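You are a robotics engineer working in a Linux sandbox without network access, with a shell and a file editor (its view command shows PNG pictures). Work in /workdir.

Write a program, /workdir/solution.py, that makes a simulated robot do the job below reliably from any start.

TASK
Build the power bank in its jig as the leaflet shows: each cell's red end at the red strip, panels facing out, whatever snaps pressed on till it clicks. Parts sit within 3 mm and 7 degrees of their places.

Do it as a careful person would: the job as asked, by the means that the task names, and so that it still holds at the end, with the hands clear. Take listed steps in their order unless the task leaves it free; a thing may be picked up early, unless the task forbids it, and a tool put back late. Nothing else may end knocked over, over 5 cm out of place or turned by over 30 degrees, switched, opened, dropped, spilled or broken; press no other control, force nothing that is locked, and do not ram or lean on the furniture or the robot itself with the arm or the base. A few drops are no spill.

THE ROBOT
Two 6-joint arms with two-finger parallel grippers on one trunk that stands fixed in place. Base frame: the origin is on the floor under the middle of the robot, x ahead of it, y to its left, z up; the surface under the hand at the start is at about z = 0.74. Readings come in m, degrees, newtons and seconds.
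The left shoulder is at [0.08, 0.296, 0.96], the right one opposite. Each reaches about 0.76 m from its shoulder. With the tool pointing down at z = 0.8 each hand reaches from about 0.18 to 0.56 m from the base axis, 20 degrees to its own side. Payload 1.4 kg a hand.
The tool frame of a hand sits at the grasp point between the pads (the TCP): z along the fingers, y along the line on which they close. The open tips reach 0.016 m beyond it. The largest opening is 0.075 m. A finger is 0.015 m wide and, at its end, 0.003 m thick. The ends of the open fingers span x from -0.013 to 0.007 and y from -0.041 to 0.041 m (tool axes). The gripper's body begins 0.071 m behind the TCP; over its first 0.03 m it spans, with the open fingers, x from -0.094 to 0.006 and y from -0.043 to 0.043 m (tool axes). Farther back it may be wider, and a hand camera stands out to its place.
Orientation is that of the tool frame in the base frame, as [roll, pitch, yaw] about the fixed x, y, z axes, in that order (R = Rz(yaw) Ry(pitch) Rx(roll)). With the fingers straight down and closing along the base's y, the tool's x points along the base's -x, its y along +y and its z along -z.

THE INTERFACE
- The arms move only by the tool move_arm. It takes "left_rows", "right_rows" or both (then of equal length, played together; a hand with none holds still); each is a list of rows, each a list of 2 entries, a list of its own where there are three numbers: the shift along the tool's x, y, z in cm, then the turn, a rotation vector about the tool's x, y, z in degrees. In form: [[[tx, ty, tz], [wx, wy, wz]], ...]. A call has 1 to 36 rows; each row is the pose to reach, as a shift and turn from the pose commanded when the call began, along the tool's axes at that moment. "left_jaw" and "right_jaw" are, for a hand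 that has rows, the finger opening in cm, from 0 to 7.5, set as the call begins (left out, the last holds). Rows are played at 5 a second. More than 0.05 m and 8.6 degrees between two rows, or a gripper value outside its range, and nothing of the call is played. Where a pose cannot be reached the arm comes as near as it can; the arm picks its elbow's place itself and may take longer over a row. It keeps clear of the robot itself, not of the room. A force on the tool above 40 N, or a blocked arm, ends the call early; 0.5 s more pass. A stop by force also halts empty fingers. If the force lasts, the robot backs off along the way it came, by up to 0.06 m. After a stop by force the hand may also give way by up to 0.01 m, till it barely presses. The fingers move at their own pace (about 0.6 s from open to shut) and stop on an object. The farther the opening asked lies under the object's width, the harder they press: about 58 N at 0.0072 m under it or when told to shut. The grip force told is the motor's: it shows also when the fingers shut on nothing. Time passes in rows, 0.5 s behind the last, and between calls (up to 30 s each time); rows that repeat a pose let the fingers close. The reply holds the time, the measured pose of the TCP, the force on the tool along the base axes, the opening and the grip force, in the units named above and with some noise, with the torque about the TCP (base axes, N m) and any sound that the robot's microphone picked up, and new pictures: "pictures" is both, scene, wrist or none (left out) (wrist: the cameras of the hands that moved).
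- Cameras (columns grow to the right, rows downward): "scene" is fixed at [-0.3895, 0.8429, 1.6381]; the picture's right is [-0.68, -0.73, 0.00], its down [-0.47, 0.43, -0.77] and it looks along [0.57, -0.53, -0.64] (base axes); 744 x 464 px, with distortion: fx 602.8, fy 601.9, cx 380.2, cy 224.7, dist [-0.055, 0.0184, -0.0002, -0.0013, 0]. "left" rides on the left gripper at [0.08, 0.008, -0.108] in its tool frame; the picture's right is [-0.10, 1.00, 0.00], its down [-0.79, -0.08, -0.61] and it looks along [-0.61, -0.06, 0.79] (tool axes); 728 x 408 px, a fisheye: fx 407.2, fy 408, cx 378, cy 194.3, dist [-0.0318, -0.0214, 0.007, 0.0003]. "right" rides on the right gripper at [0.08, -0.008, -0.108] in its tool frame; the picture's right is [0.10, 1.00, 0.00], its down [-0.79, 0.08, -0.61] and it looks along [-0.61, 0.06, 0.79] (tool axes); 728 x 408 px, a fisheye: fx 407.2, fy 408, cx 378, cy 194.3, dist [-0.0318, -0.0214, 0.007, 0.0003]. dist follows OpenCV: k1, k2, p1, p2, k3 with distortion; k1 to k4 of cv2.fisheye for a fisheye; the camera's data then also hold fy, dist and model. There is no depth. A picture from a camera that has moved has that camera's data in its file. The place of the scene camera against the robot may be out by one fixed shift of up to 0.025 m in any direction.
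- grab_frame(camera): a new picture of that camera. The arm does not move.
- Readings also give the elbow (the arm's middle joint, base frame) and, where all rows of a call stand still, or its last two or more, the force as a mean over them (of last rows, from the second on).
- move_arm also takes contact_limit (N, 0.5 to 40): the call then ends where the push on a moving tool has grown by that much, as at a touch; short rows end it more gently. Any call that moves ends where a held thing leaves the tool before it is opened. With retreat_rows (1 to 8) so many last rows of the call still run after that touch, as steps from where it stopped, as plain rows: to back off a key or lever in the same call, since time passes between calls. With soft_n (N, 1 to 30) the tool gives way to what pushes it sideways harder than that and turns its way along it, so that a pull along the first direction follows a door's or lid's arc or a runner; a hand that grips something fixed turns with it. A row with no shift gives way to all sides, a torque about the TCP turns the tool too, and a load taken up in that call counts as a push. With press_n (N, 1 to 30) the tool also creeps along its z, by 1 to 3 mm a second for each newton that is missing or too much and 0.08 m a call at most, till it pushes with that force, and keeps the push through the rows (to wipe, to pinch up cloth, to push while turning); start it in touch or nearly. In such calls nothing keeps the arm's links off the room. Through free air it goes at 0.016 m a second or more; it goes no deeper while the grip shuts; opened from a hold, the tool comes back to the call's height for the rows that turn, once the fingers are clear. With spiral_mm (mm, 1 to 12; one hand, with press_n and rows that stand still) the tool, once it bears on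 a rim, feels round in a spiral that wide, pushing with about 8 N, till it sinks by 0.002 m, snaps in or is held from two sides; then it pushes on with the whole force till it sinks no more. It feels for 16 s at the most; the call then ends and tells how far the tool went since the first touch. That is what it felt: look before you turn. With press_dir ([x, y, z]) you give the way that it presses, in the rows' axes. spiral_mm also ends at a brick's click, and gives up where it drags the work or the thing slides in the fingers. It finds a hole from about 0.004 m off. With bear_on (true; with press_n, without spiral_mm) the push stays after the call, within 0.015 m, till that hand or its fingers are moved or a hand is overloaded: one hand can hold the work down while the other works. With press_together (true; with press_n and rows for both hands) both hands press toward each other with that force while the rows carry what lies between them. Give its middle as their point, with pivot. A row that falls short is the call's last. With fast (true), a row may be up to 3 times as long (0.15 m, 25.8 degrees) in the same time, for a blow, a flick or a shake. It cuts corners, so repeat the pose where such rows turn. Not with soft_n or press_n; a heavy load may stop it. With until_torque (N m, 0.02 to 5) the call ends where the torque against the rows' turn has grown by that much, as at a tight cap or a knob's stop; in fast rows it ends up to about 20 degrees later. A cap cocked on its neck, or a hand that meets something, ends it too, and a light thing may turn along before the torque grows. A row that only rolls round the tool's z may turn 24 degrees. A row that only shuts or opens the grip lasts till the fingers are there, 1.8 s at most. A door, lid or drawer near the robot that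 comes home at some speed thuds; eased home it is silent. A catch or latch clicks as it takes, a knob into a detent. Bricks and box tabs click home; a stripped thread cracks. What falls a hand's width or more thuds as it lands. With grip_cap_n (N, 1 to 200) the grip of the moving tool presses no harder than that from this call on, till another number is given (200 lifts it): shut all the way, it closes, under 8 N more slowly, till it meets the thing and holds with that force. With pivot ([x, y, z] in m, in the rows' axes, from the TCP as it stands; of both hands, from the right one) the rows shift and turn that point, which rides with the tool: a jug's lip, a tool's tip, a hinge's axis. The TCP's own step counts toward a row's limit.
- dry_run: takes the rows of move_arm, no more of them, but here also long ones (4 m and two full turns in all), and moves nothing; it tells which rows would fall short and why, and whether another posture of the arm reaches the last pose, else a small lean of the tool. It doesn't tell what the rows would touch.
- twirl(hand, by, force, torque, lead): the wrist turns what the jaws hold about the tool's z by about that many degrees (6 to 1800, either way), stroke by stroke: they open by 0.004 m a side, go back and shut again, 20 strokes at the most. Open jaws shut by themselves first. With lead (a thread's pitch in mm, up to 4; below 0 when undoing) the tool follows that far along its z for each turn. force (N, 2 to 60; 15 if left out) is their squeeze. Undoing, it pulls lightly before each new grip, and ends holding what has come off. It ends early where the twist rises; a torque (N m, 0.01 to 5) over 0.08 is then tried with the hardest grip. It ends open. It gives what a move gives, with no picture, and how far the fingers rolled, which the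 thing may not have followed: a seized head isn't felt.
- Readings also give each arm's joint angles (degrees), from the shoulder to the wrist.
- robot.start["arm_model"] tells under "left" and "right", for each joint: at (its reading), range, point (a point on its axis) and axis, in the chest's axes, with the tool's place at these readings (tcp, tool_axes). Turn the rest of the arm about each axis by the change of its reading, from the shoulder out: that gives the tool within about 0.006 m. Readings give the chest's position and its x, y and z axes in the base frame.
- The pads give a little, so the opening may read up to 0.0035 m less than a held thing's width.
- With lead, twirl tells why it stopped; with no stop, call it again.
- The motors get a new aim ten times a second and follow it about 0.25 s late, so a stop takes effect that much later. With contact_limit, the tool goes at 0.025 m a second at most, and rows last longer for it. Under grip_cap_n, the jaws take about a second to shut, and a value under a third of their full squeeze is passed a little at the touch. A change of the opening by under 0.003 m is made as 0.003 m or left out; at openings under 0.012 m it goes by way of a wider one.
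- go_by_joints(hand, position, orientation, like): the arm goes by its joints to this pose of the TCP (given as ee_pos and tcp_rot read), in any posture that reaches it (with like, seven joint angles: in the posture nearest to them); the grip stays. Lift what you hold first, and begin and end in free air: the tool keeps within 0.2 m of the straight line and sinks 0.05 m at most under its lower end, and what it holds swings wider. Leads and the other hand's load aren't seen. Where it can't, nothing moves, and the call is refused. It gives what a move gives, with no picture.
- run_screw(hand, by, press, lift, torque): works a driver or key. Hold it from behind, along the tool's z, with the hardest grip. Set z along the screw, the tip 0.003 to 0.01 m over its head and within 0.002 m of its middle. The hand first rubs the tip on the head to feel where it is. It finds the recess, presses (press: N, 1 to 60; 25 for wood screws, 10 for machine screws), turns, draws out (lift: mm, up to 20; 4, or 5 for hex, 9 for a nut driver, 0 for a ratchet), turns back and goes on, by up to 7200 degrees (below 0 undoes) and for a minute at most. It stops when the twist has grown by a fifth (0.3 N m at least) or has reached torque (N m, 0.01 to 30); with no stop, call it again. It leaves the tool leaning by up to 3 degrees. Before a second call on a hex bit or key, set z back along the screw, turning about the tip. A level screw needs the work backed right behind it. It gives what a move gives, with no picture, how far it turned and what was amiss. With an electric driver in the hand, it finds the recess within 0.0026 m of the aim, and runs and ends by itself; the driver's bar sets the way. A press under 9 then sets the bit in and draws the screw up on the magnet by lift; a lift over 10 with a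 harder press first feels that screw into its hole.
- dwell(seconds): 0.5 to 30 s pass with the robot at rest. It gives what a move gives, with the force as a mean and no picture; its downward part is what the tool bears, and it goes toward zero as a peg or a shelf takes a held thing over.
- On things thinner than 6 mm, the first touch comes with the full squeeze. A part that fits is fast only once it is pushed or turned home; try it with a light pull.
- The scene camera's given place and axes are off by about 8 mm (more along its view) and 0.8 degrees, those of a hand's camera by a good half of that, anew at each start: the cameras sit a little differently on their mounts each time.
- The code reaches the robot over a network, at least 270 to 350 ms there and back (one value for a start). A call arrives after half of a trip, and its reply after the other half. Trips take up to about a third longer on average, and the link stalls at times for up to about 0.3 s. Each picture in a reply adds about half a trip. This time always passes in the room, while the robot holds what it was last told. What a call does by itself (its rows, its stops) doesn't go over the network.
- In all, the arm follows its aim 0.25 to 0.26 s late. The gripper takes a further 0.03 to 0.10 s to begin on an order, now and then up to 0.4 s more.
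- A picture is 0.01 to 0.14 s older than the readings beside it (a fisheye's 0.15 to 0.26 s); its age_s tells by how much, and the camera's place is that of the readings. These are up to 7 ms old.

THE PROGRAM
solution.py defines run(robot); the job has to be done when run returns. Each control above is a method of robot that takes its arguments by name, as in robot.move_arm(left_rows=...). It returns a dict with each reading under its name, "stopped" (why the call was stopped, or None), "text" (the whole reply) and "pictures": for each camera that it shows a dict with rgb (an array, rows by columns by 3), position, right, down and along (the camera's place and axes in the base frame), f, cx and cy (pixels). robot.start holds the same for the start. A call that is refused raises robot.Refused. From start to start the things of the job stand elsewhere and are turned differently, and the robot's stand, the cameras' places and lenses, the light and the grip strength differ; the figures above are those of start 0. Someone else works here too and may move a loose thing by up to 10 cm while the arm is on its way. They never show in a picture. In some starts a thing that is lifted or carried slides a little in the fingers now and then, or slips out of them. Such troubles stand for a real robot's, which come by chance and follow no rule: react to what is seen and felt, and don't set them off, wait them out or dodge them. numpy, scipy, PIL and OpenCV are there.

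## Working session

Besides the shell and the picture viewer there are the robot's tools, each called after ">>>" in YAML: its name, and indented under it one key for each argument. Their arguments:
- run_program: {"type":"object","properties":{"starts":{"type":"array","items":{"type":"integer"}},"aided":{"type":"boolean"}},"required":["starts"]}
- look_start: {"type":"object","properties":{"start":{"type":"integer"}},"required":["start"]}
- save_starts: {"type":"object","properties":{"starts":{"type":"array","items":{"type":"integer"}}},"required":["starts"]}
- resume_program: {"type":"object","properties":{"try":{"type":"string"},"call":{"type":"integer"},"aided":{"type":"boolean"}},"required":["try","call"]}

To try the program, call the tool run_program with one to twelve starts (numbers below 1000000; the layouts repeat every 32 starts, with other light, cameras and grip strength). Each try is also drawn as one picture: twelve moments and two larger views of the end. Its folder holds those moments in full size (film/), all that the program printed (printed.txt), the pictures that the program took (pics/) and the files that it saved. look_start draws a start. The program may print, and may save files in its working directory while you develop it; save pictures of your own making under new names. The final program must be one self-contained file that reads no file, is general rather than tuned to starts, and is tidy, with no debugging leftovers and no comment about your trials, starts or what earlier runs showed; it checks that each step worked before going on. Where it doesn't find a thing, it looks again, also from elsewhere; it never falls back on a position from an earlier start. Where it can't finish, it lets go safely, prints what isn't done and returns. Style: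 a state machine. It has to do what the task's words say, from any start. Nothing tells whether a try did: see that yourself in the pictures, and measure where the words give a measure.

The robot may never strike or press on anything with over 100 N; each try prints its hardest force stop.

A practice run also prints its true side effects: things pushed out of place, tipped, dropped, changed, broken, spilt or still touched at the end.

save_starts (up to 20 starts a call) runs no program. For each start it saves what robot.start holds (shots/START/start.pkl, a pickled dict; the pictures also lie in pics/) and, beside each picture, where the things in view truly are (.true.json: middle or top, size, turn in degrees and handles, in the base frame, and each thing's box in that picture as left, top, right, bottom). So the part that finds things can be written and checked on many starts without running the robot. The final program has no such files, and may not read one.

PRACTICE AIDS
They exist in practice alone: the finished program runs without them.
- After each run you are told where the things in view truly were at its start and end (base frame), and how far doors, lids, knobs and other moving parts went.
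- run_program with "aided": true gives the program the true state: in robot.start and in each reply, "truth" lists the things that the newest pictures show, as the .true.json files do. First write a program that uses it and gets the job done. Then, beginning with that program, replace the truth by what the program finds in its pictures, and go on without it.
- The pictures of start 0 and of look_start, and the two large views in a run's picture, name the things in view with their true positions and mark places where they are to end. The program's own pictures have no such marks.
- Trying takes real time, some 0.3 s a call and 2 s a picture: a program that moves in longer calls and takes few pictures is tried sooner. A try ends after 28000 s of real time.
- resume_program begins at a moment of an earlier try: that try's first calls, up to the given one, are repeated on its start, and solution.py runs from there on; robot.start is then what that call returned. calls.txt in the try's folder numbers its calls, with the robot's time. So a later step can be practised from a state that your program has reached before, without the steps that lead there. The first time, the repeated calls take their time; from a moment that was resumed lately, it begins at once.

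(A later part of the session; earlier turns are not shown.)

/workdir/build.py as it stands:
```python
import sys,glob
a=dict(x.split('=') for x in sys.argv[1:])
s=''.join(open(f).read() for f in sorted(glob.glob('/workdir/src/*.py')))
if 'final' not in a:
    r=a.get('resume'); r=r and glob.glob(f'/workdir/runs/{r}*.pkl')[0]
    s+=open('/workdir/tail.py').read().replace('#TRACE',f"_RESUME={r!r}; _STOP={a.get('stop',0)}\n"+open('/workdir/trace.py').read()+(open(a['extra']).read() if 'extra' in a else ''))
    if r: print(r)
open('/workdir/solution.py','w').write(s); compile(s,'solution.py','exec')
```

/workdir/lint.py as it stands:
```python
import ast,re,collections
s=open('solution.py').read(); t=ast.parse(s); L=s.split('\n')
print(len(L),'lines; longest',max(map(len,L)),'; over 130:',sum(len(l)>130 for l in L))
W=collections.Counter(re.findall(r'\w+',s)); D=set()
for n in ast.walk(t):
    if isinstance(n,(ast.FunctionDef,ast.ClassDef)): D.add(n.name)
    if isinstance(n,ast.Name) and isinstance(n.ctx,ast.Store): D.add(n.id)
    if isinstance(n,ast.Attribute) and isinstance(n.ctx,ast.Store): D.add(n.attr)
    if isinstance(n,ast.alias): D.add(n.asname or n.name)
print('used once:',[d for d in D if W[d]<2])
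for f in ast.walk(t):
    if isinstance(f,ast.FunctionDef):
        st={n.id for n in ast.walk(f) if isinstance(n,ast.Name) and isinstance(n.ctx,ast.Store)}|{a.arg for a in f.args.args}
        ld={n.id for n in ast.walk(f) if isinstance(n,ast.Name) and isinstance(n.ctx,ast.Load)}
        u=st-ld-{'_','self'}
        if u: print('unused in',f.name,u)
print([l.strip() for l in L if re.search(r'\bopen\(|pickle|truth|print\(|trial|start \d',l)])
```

>>> run_program:
  starts: [1007,135,149,162,163,166,170,177,181,185,188,191]
  aided: true

```text
start 1007: the program ran to its end; ended at 1118 s after 530 calls; force stops 0; side effects: none; picture: runs/041_start1007/film.png
truly, at the start (base frame, m): black contact strip middle [0.594, 0.387, 0.757], turned -95.0 degrees; red contact strip middle [0.64, 0.383, 0.757], turned -95.0 degrees; white lamp panel middle [0.471, -0.195, 0.76], turned -88.0 degrees; orange port panel middle [0.473, -0.245, 0.76], turned -88.0 degrees; green circuit board middle [0.475, -0.31, 0.761], turned -88.0 degrees; green cell middle [0.538, 0.551, 0.754], turned 13.0 degrees; green cell middle [0.454, 0.595, 0.749], turned 109.0 degrees; green cell middle [0.523, 0.418, 0.758], turned -95.0 degrees; green cell middle [0.289, 0.295, 0.749], turned -24.0 degrees; green cell middle [0.455, 0.315, 0.754], turned 65.0 degrees; green cell middle [0.44, 0.279, 0.753], turned -79.0 degrees; yellow cell bar middle [0.55, -0.312, 0.758], turned -88.0 degrees; yellow cell bar middle [0.598, -0.311, 0.758], turned -88.0 degrees; power bank lid middle [0.635, 0.082, 0.762], turned -93.0 degrees; red lamp button middle [0.368, -0.008, 0.745], turned 106.0 degrees; kit board middle [0.529, -0.313, 0.748], turned -88.0 degrees
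truly, at the end (base frame, m): white lamp panel middle [0.473, 0.143, 0.761], turned -90.0 degrees; orange port panel middle [0.473, -0.064, 0.761], turned -90.0 degrees; power bank lid middle [0.473, 0.039, 0.782], turned -90.0 degrees; red lamp button middle [0.473, 0.117, 0.783], turned 37.0 degrees; kit board middle [0.522, -0.307, 0.748], turned -88.0 degrees; cell board middle [0.576, 0.389, 0.747], turned -95.0 degrees
The power bank is built.

start 135: the program ran to its end; ended at 1373 s after 646 calls; force stops 0; side effects: none; picture: runs/041_start135/film.png
truly, at the start (base frame, m): black contact strip middle [0.636, 0.441, 0.757], turned -91.0 degrees; red contact strip middle [0.682, 0.44, 0.757], turned -91.0 degrees; white lamp panel middle [0.451, -0.077, 0.76], turned -85.0 degrees; orange port panel middle [0.456, -0.127, 0.76], turned -85.0 degrees; green circuit board middle [0.462, -0.191, 0.761], turned -85.0 degrees; green cell middle [0.341, 0.608, 0.749], turned -174.0 degrees; green cell middle [0.563, 0.514, 0.758], turned -91.0 degrees; green cell middle [0.512, 0.468, 0.755], turned -99.0 degrees; green cell middle [0.514, 0.409, 0.756], turned 100.0 degrees; green cell middle [0.561, 0.37, 0.758], turned -91.0 degrees; green cell middle [0.458, 0.309, 0.749], turned 42.0 degrees; charge display middle [0.319, 0.108, 0.747], turned 89.0 degrees; yellow cell bar middle [0.537, -0.189, 0.758], turned -85.0 degrees; yellow cell bar middle [0.585, -0.185, 0.758], turned -85.0 degrees; power bank lid middle [0.639, 0.106, 0.762], turned -93.0 degrees; red lamp button middle [0.769, -0.232, 0.745], turned 24.0 degrees
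truly, at the end (base frame, m): white lamp panel middle [0.522, 0.243, 0.761], turned -90.0 degrees; orange port panel middle [0.521, 0.037, 0.761], turned -90.0 degrees; power bank lid middle [0.522, 0.14, 0.782], turned -90.0 degrees; red lamp button middle [0.522, 0.218, 0.783], turned -106.0 degrees
The power bank is built.

start 149: the program ran to its end; ended at 1332 s after 611 calls; force stops 0; side effects: none; picture: runs/041_start149/film.png
truly, at the start (base frame, m): black contact strip middle [0.591, 0.406, 0.757], turned -91.0 degrees; red contact strip middle [0.637, 0.405, 0.757], turned -91.0 degrees; white lamp panel middle [0.459, -0.148, 0.76], turned -95.0 degrees; orange port panel middle [0.455, -0.197, 0.76], turned -95.0 degrees; green circuit board middle [0.449, -0.262, 0.761], turned -95.0 degrees; green cell middle [0.429, 0.483, 0.749], turned 56.0 degrees; green cell middle [0.279, 0.456, 0.749], turned 12.0 degrees; green cell middle [0.528, 0.439, 0.76], turned 103.0 degrees; green cell middle [0.417, 0.232, 0.749], turned 138.0 degrees; green cell middle [0.459, 0.292, 0.754], turned 85.0 degrees; green cell middle [0.5, 0.251, 0.749], turned 86.0 degrees; charge display middle [0.571, -0.092, 0.747], turned 61.0 degrees; yellow cell bar middle [0.524, -0.274, 0.758], turned -95.0 degrees; yellow cell bar middle [0.572, -0.278, 0.758], turned -95.0 degrees; power bank lid middle [0.739, 0.043, 0.762], turned -92.0 degrees; red lamp button middle [0.352, 0.125, 0.745], turned 81.0 degrees
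truly, at the end (base frame, m): white lamp panel middle [0.521, 0.193, 0.761], turned -90.0 degrees; orange port panel middle [0.522, -0.014, 0.761], turned -90.0 degrees; power bank lid middle [0.521, 0.089, 0.782], turned -90.0 degrees; red lamp button middle [0.521, 0.167, 0.783], turned 62.0 degrees; cell board middle [0.57, 0.406, 0.747], turned -91.0 degrees; kit board middle [0.502, -0.271, 0.748], turned -95.0 degrees
The power bank is built.

start 162: the program ran to its end; ended at 1317 s after 645 calls; force stops 0; side effects: none; picture: runs/041_start162/film.png
truly, at the start (base frame, m): black contact strip middle [0.54, 0.352, 0.757], turned -91.0 degrees; red contact strip middle [0.586, 0.351, 0.757], turned -91.0 degrees; white lamp panel middle [0.537, -0.148, 0.76], turned -105.0 degrees; orange port panel middle [0.524, -0.196, 0.76], turned -105.0 degrees; green circuit board middle [0.506, -0.259, 0.761], turned -105.0 degrees; green cell middle [0.494, 0.558, 0.749], turned 0.0 degrees; green cell middle [0.265, 0.402, 0.749], turned 97.0 degrees; green cell middle [0.358, 0.4, 0.749], turned 162.0 degrees; green cell middle [0.49, 0.35, 0.757], turned -122.0 degrees; green cell middle [0.329, 0.306, 0.749], turned 125.0 degrees; green cell middle [0.421, 0.172, 0.749], turned -92.0 degrees; charge display middle [0.543, -0.408, 0.755], turned -7.0 degrees; yellow cell bar middle [0.578, -0.283, 0.758], turned -105.0 degrees; yellow cell bar middle [0.624, -0.296, 0.758], turned -105.0 degrees; power bank lid middle [0.598, 0.048, 0.762], turned -86.0 degrees; red lamp button middle [0.655, -0.328, 0.747], turned 75.0 degrees
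truly, at the end (base frame, m): white lamp panel middle [0.471, 0.142, 0.761], turned -90.0 degrees; orange port panel middle [0.472, -0.065, 0.761], turned -89.0 degrees; power bank lid middle [0.472, 0.039, 0.782], turned -89.0 degrees; red lamp button middle [0.471, 0.117, 0.783], turned 169.0 degrees; cell board middle [0.52, 0.351, 0.747], turned -91.0 degrees
The power bank is built.

start 163: the program ran to its end; ended at 1003 s after 505 calls; force stops 0; side effects: none; picture: runs/041_start163/film.png
truly, at the start (base frame, m): black contact strip middle [0.483, 0.3, 0.757], turned -90.0 degrees; red contact strip middle [0.529, 0.3, 0.757], turned -90.0 degrees; white lamp panel middle [0.448, -0.23, 0.76], turned -96.0 degrees; orange port panel middle [0.443, -0.28, 0.76], turned -96.0 degrees; green circuit board middle [0.436, -0.344, 0.761], turned -96.0 degrees; green cell middle [0.35, 0.509, 0.749], turned -149.0 degrees; green cell middle [0.306, 0.373, 0.749], turned 71.0 degrees; green cell middle [0.409, 0.324, 0.758], turned -90.0 degrees; green cell middle [0.364, 0.251, 0.756], turned -100.0 degrees; green cell middle [0.409, 0.228, 0.758], turned -90.0 degrees; green cell middle [0.433, 0.177, 0.76], turned 136.0 degrees; charge display middle [0.301, -0.354, 0.747], turned 71.0 degrees; yellow cell bar middle [0.51, -0.357, 0.758], turned -96.0 degrees; yellow cell bar middle [0.558, -0.362, 0.758], turned -96.0 degrees; power bank lid middle [0.591, -0.005, 0.762], turned -90.0 degrees; red lamp button middle [0.53, -0.159, 0.745], turned -11.0 degrees
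truly, at the end (base frame, m): white lamp panel middle [0.422, 0.092, 0.761], turned -90.0 degrees; orange port panel middle [0.423, -0.114, 0.761], turned -89.0 degrees; power bank lid middle [0.422, -0.011, 0.782], turned -90.0 degrees; red lamp button middle [0.421, 0.067, 0.783], turned -141.0 degrees; kit board middle [0.489, -0.355, 0.748], turned -96.0 degrees; cell board middle [0.463, 0.3, 0.747], turned -90.0 degrees
The power bank is built.

start 166: the program ran to its end; ended at 1274 s after 593 calls; force stops 0; side effects: none; picture: runs/041_start166/film.png
truly, at the start (base frame, m): black contact strip middle [0.586, 0.35, 0.757], turned -92.0 degrees; red contact strip middle [0.632, 0.349, 0.757], turned -92.0 degrees; white lamp panel middle [0.498, -0.176, 0.76], turned -89.0 degrees; orange port panel middle [0.499, -0.226, 0.76], turned -89.0 degrees; green circuit board middle [0.5, -0.291, 0.761], turned -89.0 degrees; green cell middle [0.588, 0.572, 0.749], turned 121.0 degrees; green cell middle [0.515, 0.425, 0.758], turned -92.0 degrees; green cell middle [0.513, 0.377, 0.758], turned -92.0 degrees; green cell middle [0.511, 0.329, 0.758], turned -92.0 degrees; green cell middle [0.543, 0.268, 0.758], turned 135.0 degrees; green cell middle [0.477, 0.19, 0.749], turned 53.0 degrees; charge display middle [0.305, -0.068, 0.747], turned 56.0 degrees; yellow cell bar middle [0.575, -0.294, 0.758], turned -89.0 degrees; yellow cell bar middle [0.623, -0.294, 0.758], turned -89.0 degrees; power bank lid middle [0.719, 0.061, 0.762], turned 86.0 degrees; red lamp button middle [0.592, -0.164, 0.753], turned 152.0 degrees
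truly, at the end (base frame, m): white lamp panel middle [0.521, 0.143, 0.761], turned -90.0 degrees; orange port panel middle [0.522, -0.064, 0.761], turned -90.0 degrees; power bank lid middle [0.521, 0.04, 0.782], turned -90.0 degrees; red lamp button middle [0.521, 0.118, 0.783], turned 110.0 degrees; cell board middle [0.566, 0.351, 0.747], turned -92.0 degrees
The power bank is built.

start 170: the program ran to its end; ended at 1279 s after 602 calls; force stops 0; side effects: none; picture: runs/041_start170/film.png
truly, at the start (base frame, m): black contact strip middle [0.599, 0.318, 0.757], turned -80.0 degrees; red contact strip middle [0.644, 0.326, 0.757], turned -80.0 degrees; white lamp panel middle [0.501, -0.203, 0.76], turned -89.0 degrees; orange port panel middle [0.502, -0.253, 0.76], turned -89.0 degrees; green circuit board middle [0.504, -0.318, 0.761], turned -89.0 degrees; green cell middle [0.471, 0.419, 0.758], turned -101.0 degrees; green cell middle [0.513, 0.376, 0.758], turned -80.0 degrees; green cell middle [0.359, 0.295, 0.749], turned 29.0 degrees; green cell middle [0.53, 0.281, 0.758], turned -80.0 degrees; green cell middle [0.268, 0.085, 0.749], turned 79.0 degrees; green cell middle [0.587, 0.197, 0.757], turned -156.0 degrees; charge display middle [0.47, -0.401, 0.755], turned 26.0 degrees; yellow cell bar middle [0.579, -0.322, 0.758], turned -89.0 degrees; yellow cell bar middle [0.627, -0.321, 0.758], turned -89.0 degrees; power bank lid middle [0.623, -0.042, 0.762], turned 87.0 degrees; red lamp button middle [0.592, -0.53, 0.745], turned -7.0 degrees
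truly, at the end (base frame, m): white lamp panel middle [0.471, 0.093, 0.761], turned -90.0 degrees; orange port panel middle [0.473, -0.114, 0.761], turned -90.0 degrees; power bank lid middle [0.472, -0.011, 0.782], turned -90.0 degrees; red lamp button middle [0.471, 0.067, 0.785], turned 33.0 degrees
The power bank is built.

start 177: the program ran to its end; ended at 1059 s after 522 calls; force stops 0; side effects: none; picture: runs/041_start177/film.png
truly, at the start (base frame, m): black contact strip middle [0.533, 0.3, 0.757], turned -90.0 degrees; red contact strip middle [0.579, 0.3, 0.757], turned -90.0 degrees; white lamp panel middle [0.472, -0.193, 0.76], turned -90.0 degrees; orange port panel middle [0.472, -0.243, 0.76], turned -90.0 degrees; green circuit board middle [0.472, -0.308, 0.761], turned -90.0 degrees; green cell middle [0.383, 0.512, 0.749], turned 155.0 degrees; green cell middle [0.292, 0.265, 0.749], turned 33.0 degrees; green cell middle [0.449, 0.343, 0.757], turned -89.0 degrees; green cell middle [0.362, 0.322, 0.749], turned -43.0 degrees; green cell middle [0.459, 0.228, 0.758], turned -90.0 degrees; green cell middle [0.446, 0.132, 0.752], turned -119.0 degrees; charge display middle [0.337, -0.338, 0.747], turned -177.0 degrees; yellow cell bar middle [0.547, -0.314, 0.758], turned -90.0 degrees; yellow cell bar middle [0.595, -0.314, 0.758], turned -90.0 degrees; power bank lid middle [0.625, -0.034, 0.762], turned 88.0 degrees; red lamp button middle [0.294, -0.25, 0.745], turned 168.0 degrees
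truly, at the end (base frame, m): orange port panel middle [0.472, -0.114, 0.761], turned -90.0 degrees; power bank lid middle [0.472, -0.011, 0.782], turned -90.0 degrees; red lamp button middle [0.471, 0.067, 0.783], turned 109.0 degrees; cell board middle [0.512, 0.3, 0.747], turned -90.0 degrees; kit board middle [0.526, -0.314, 0.748], turned -90.0 degrees
The power bank is built.

start 181: the program ran to its end; ended at 1260 s after 585 calls; force stops 0; side effects: none; picture: runs/041_start181/film.png
truly, at the start (base frame, m): black contact strip middle [0.591, 0.406, 0.757], turned -91.0 degrees; red contact strip middle [0.637, 0.405, 0.757], turned -91.0 degrees; white lamp panel middle [0.459, -0.148, 0.76], turned -95.0 degrees; orange port panel middle [0.455, -0.197, 0.76], turned -95.0 degrees; green circuit board middle [0.449, -0.262, 0.761], turned -95.0 degrees; green cell middle [0.429, 0.483, 0.749], turned 56.0 degrees; green cell middle [0.279, 0.456, 0.749], turned 12.0 degrees; green cell middle [0.528, 0.439, 0.76], turned 103.0 degrees; green cell middle [0.417, 0.232, 0.749], turned 138.0 degrees; green cell middle [0.459, 0.292, 0.754], turned 85.0 degrees; green cell middle [0.5, 0.251, 0.749], turned 86.0 degrees; charge display middle [0.571, -0.092, 0.747], turned 61.0 degrees; yellow cell bar middle [0.524, -0.274, 0.758], turned -95.0 degrees; yellow cell bar middle [0.572, -0.278, 0.758], turned -95.0 degrees; power bank lid middle [0.739, 0.043, 0.762], turned -92.0 degrees; red lamp button middle [0.352, 0.125, 0.745], turned 81.0 degrees
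truly, at the end (base frame, m): white lamp panel middle [0.521, 0.193, 0.761], turned -90.0 degrees; orange port panel middle [0.522, -0.013, 0.761], turned -90.0 degrees; power bank lid middle [0.521, 0.09, 0.782], turned -90.0 degrees; red lamp button middle [0.521, 0.168, 0.783], turned 40.0 degrees; cell board middle [0.57, 0.406, 0.747], turned -91.0 degrees; kit board middle [0.502, -0.273, 0.748], turned -95.0 degrees
The power bank is built.

start 185: the program ran to its end; ended at 923 s after 473 calls; force stops 0; side effects: none; picture: runs/041_start185/film.png
truly, at the start (base frame, m): black contact strip middle [0.483, 0.3, 0.757], turned -90.0 degrees; red contact strip middle [0.529, 0.3, 0.757], turned -90.0 degrees; white lamp panel middle [0.374, -0.18, 0.76], turned -85.0 degrees; orange port panel middle [0.379, -0.23, 0.76], turned -85.0 degrees; green circuit board middle [0.385, -0.294, 0.761], turned -85.0 degrees; green cell middle [0.32, 0.502, 0.749], turned -118.0 degrees; green cell middle [0.389, 0.419, 0.76], turned -63.0 degrees; green cell middle [0.23, 0.249, 0.749], turned -123.0 degrees; green cell middle [0.3, 0.311, 0.749], turned 72.0 degrees; green cell middle [0.409, 0.228, 0.758], turned -90.0 degrees; green cell middle [0.405, 0.145, 0.754], turned -138.0 degrees; charge display middle [0.582, -0.24, 0.747], turned 155.0 degrees; yellow cell bar middle [0.46, -0.292, 0.758], turned -85.0 degrees; yellow cell bar middle [0.508, -0.288, 0.758], turned -85.0 degrees; power bank lid middle [0.587, -0.011, 0.762], turned -66.0 degrees; red lamp button middle [0.274, -0.459, 0.745], turned 166.0 degrees
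truly, at the end (base frame, m): black contact strip middle [0.388, 0.009, 0.758], turned -90.0 degrees; red contact strip middle [0.458, 0.009, 0.758], turned -90.0 degrees; white lamp panel middle [0.423, 0.094, 0.761], turned -90.0 degrees; orange port panel middle [0.423, -0.112, 0.761], turned -90.0 degrees; green circuit board middle [0.423, -0.088, 0.758], turned -89.0 degrees; green cell middle [0.423, -0.047, 0.758], turned -90.0 degrees; green cell middle [0.423, -0.002, 0.758], turned -90.0 degrees; green cell middle [0.423, 0.042, 0.758], turned -90.0 degrees; green cell middle [0.423, 0.064, 0.758], turned -90.0 degrees; green cell middle [0.423, -0.024, 0.758], turned -90.0 degrees; green cell middle [0.423, 0.02, 0.758], turned -90.0 degrees; charge display middle [0.423, -0.079, 0.764], turned -89.0 degrees; yellow cell bar middle [0.407, 0.009, 0.77], turned -90.0 degrees; yellow cell bar middle [0.439, 0.009, 0.77], turned -90.0 degrees; power bank lid middle [0.423, -0.009, 0.782], turned -90.0 degrees; red lamp button middle [0.423, 0.069, 0.783], turned 43.0 degrees
The power bank is built.

start 188: the program ran to its end; ended at 996 s after 500 calls; force stops 0; side effects: none; picture: runs/041_start188/film.png
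truly, at the start (base frame, m): black contact strip middle [0.483, 0.45, 0.757], turned -90.0 degrees; red contact strip middle [0.529, 0.45, 0.757], turned -90.0 degrees; white lamp panel middle [0.412, -0.039, 0.76], turned -89.0 degrees; orange port panel middle [0.412, -0.089, 0.76], turned -89.0 degrees; green circuit board middle [0.414, -0.154, 0.761], turned -89.0 degrees; green cell middle [0.47, 0.636, 0.749], turned 88.0 degrees; green cell middle [0.433, 0.574, 0.76], turned 167.0 degrees; green cell middle [0.338, 0.477, 0.753], turned -92.0 degrees; green cell middle [0.429, 0.447, 0.757], turned 67.0 degrees; green cell middle [0.409, 0.378, 0.758], turned -90.0 degrees; green cell middle [0.421, 0.308, 0.757], turned -35.0 degrees; charge display middle [0.504, -0.368, 0.747], turned -74.0 degrees; yellow cell bar middle [0.489, -0.157, 0.758], turned -89.0 degrees; yellow cell bar middle [0.537, -0.157, 0.758], turned -89.0 degrees; power bank lid middle [0.639, 0.218, 0.762], turned -85.0 degrees; red lamp button middle [0.333, -0.22, 0.745], turned -97.0 degrees
truly, at the end (base frame, m): white lamp panel middle [0.423, 0.243, 0.761], turned -90.0 degrees; power bank lid middle [0.423, 0.139, 0.782], turned -90.0 degrees; red lamp button middle [0.423, 0.217, 0.783], turned -153.0 degrees; cell board middle [0.463, 0.45, 0.747], turned -90.0 degrees
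The power bank is built.

start 191: the program ran to its end; ended at 1276 s after 611 calls; force stops 0; side effects: none; picture: runs/041_start191/film.png
truly, at the start (base frame, m): black contact strip middle [0.594, 0.335, 0.757], turned -93.0 degrees; red contact strip middle [0.64, 0.333, 0.757], turned -93.0 degrees; white lamp panel middle [0.473, -0.139, 0.76], turned -102.0 degrees; orange port panel middle [0.463, -0.188, 0.76], turned -102.0 degrees; green circuit board middle [0.45, -0.252, 0.761], turned -102.0 degrees; green cell middle [0.613, 0.579, 0.749], turned 82.0 degrees; green cell middle [0.37, 0.466, 0.749], turned 144.0 degrees; green cell middle [0.514, 0.385, 0.757], turned 87.0 degrees; green cell middle [0.507, 0.341, 0.757], turned 110.0 degrees; green cell middle [0.533, 0.276, 0.761], turned 76.0 degrees; green cell middle [0.325, 0.24, 0.749], turned -144.0 degrees; charge display middle [0.664, -0.203, 0.747], turned 51.0 degrees; yellow cell bar middle [0.522, -0.272, 0.758], turned -102.0 degrees; yellow cell bar middle [0.569, -0.282, 0.758], turned -102.0 degrees; power bank lid middle [0.653, 0.035, 0.762], turned -87.0 degrees; power bank shell middle [0.522, 0.04, 0.759], turned -90.0 degrees
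truly, at the end (base frame, m): white lamp panel middle [0.522, 0.144, 0.761], turned -90.0 degrees; orange port panel middle [0.521, -0.063, 0.761], turned -90.0 degrees; power bank lid middle [0.521, 0.04, 0.782], turned -90.0 degrees; red lamp button middle [0.522, 0.118, 0.783], turned -134.0 degrees; kit board middle [0.5, -0.271, 0.748], turned -101.0 degrees
The power bank is built.
```

```bash
cd /workdir && python3 verify.py '041_*' 2>&1 | tail -40; grep '\*\*' runs/041_*/trace.txt | cut -c1-220 | head -60
```

```text
041_start1007 worst 1.4 []
041_start135 worst 1.1 []
041_start149 worst 1.4 []
041_start162 worst 1.3 []
041_start163 worst 1.1 []
041_start166 worst 1.3 []
041_start170 worst 2.2 []
041_start177 worst 1.3 []
041_start181 worst 1.1 []
041_start185 worst 1.0 []
041_start188 worst 1.4 []
041_start191 worst 1.4 []
runs/041_start1007/trace.txt:[302] ** plan -> search setbacks 1.0 true 473 -41 758 y-90 t0 (est 472.2 -40.8 758.0)
runs/041_start1007/trace.txt:[308] ** search -> plan setbacks 1.0 true 473 -41 758 y-90 t0 (est 472.6 -40.7 758.0)
runs/041_start135/trace.txt:[357] ** inspect -> search setbacks 1.0 
runs/041_start135/trace.txt:[359] ** search -> plan setbacks 1.0 
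runs/041_start135/trace.txt:[540] ** take -> put_aside setbacks 0.5 true 618 111 793 y-93 t1 (est 637.7 104.6 761.5)
runs/041_start135/trace.txt:[540] ** put_aside -> put_down setbacks 0.5 true 618 111 793 y-93 t1 (est 637.7 104.6 761.5)
runs/041_start135/trace.txt:[565] ** bring -> bring setbacks 2.0 true 519 138 797 y-90 t1 (est 518.6 138.0 795.4)
runs/041_start135/trace.txt:[580] ** plan -> draw_near setbacks 0.0 true 769 -232 745 y24 t0 (est 768.6 -236.9 744.9)
runs/041_start135/trace.txt:[596] ** draw_near -> plan setbacks 1.0 true 686 -238 745 y20 t0 (est 684.1 -238.8 745.0)
runs/041_start149/trace.txt:[341] ** plan -> search setbacks 1.0 true 522 9 758 y-89 t0 (est 521.3 10.7 758.0)
runs/041_start149/trace.txt:[343] ** search -> plan setbacks 1.0 true 522 9 758 y-89 t0 (est 521.4 10.6 758.0)
runs/041_start149/trace.txt:[540] ** take -> put_aside setbacks 0.5 true 698 48 773 y-91 t3 (est 738.5 45.9 761.2)
runs/041_start149/trace.txt:[540] ** put_aside -> put_down setbacks 0.5 true 698 48 773 y-91 t3 (est 738.5 45.9 761.2)
runs/041_start162/trace.txt:[547] ** HALTED stopped in row 10 (right hand): the arm was blocked (hand on something outside); the commanded pose is now the measured one
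runs/041_start162/trace.txt:[548] ** tap -> check setbacks 1.0 true 480 107 785 y133 t90 (est 471.1 118.1 783.1)
runs/041_start162/trace.txt:[557] ** check -> plan setbacks 2.0 true 480 107 785 y133 t90 (est 472.5 117.1 781.4)
runs/041_start162/trace.txt:[573] ** take -> plan setbacks 3.0 true 490 94 785 y-49 t90 (est 479.0 107.4 789.9)
runs/041_start166/trace.txt:[479] ** insert -> bring setbacks 1.0 true 537 56 775 y-89 t2 (est 534.2 58.2 775.9)
runs/041_start166/trace.txt:[514] ** take -> put_aside setbacks 0.5 true 677 70 775 y86 t3 (est 714.3 64.2 760.8)
runs/041_start166/trace.txt:[514] ** put_aside -> put_down setbacks 0.5 true 677 70 775 y86 t3 (est 714.3 64.2 760.8)
runs/041_start166/trace.txt:[550] ** inspect -> search setbacks 1.0 
runs/041_start166/trace.txt:[552] ** search -> plan setbacks 1.0 
runs/041_start170/trace.txt:[430] ** insert -> bring setbacks 1.0 true 486 -13 774 y90 t10 (est 486.6 9.5 781.4)
runs/041_start170/trace.txt:[456] ** insert -> bring setbacks 2.0 true 484 -12 773 y91 t8 (est 486.2 6.5 780.3)
runs/041_start170/trace.txt:[483] ** insert -> put_aside setbacks 3.0 true 485 -15 773 y90 t6 (est 486.4 7.0 780.7)
runs/041_start170/trace.txt:[483] ** put_aside -> put_down setbacks 3.0 true 485 -15 773 y90 t6 (est 486.4 7.0 780.7)
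runs/041_start177/trace.txt:[446] ** take -> put_aside setbacks 0.5 true 605 -39 795 y88 t0 (est 624.8 -34.4 761.4)
runs/041_start177/trace.txt:[446] ** put_aside -> put_down setbacks 0.5 true 605 -39 795 y88 t0 (est 624.8 -34.4 761.4)
runs/041_start181/trace.txt:[333] ** plan -> search setbacks 1.0 true 521 10 758 y-90 t0 (est 520.4 10.8 758.0)
runs/041_start181/trace.txt:[335] ** search -> plan setbacks 1.0 true 521 10 758 y-90 t0 (est 520.3 10.6 758.0)
runs/041_start181/trace.txt:[515] ** take -> put_aside setbacks 0.5 true 697 49 773 y-91 t3 (est 738.2 45.2 761.2)
runs/041_start181/trace.txt:[515] ** put_aside -> put_down setbacks 0.5 true 697 49 773 y-91 t3 (est 738.2 45.2 761.2)
runs/041_start185/trace.txt:[291] ** plan -> search setbacks 1.0 true 421 -90 758 y-90 t0 (est 420.2 -90.7 758.0)
runs/041_start185/trace.txt:[293] ** search -> plan setbacks 1.0 true 421 -90 758 y-90 t0 (est 420.2 -90.7 758.0)
runs/041_start188/trace.txt:[309] ** plan -> search setbacks 1.0 true 422 60 758 y-90 t0 (est 419.7 59.7 758.0)
runs/041_start188/trace.txt:[311] ** search -> plan setbacks 1.0 true 422 60 758 y-90 t0 (est 420.1 59.6 758.0)
runs/041_start191/trace.txt:[345] ** plan -> search setbacks 1.0 true 522 -40 758 y-90 t0 (est 520.2 -40.5 758.0)
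runs/041_start191/trace.txt:[347] ** search -> plan setbacks 1.0 true 522 -40 758 y-90 t0 (est 520.2 -40.5 758.0)
runs/041_start191/trace.txt:[478] ** HALTED stopped in row 10 (right hand): the arm was blocked (hand on something outside); the commanded pose is now the measured one
runs/041_start191/trace.txt:[479] ** insert -> bring setbacks 1.0 true 538 59 772 y-90 t1 (est 535.9 58.3 778.7)
runs/041_start191/trace.txt:[496] ** HALTED stopped in row 9 (right hand): the arm was blocked (hand on something outside); the commanded pose is now the measured one
runs/041_start191/trace.txt:[497] ** insert -> bring setbacks 2.0 true 538 59 772 y-90 t1 (est 537.2 59.4 779.1)
runs/041_start191/trace.txt:[515] ** HALTED stopped in row 9 (right hand): the arm was blocked (hand on something outside); the commanded pose is now the measured one
runs/041_start191/trace.txt:[541] ** take -> put_aside setbacks 0.5 true 632 41 788 y-86 t1 (est 651.6 33.6 761.4)
runs/041_start191/trace.txt:[541] ** put_aside -> put_down setbacks 0.5 true 632 41 788 y-86 t1 (est 651.6 33.6 761.4)
runs/041_start191/trace.txt:[574] ** inspect -> search setbacks 1.0 
runs/041_start191/trace.txt:[578] ** search -> plan setbacks 1.0 
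```

```bash
cd /workdir && diff -rq src src_041; python3 build.py final=1; python3 lint.py; cp solution.py final_041.py; wc solution.py
```

```text
2666 lines; longest 130 ; over 130: 0
used once: []
['print("Not done: " + ", ".join(left) if left else "The power bank is built.")']
  2665  17208 134081 solution.py
```

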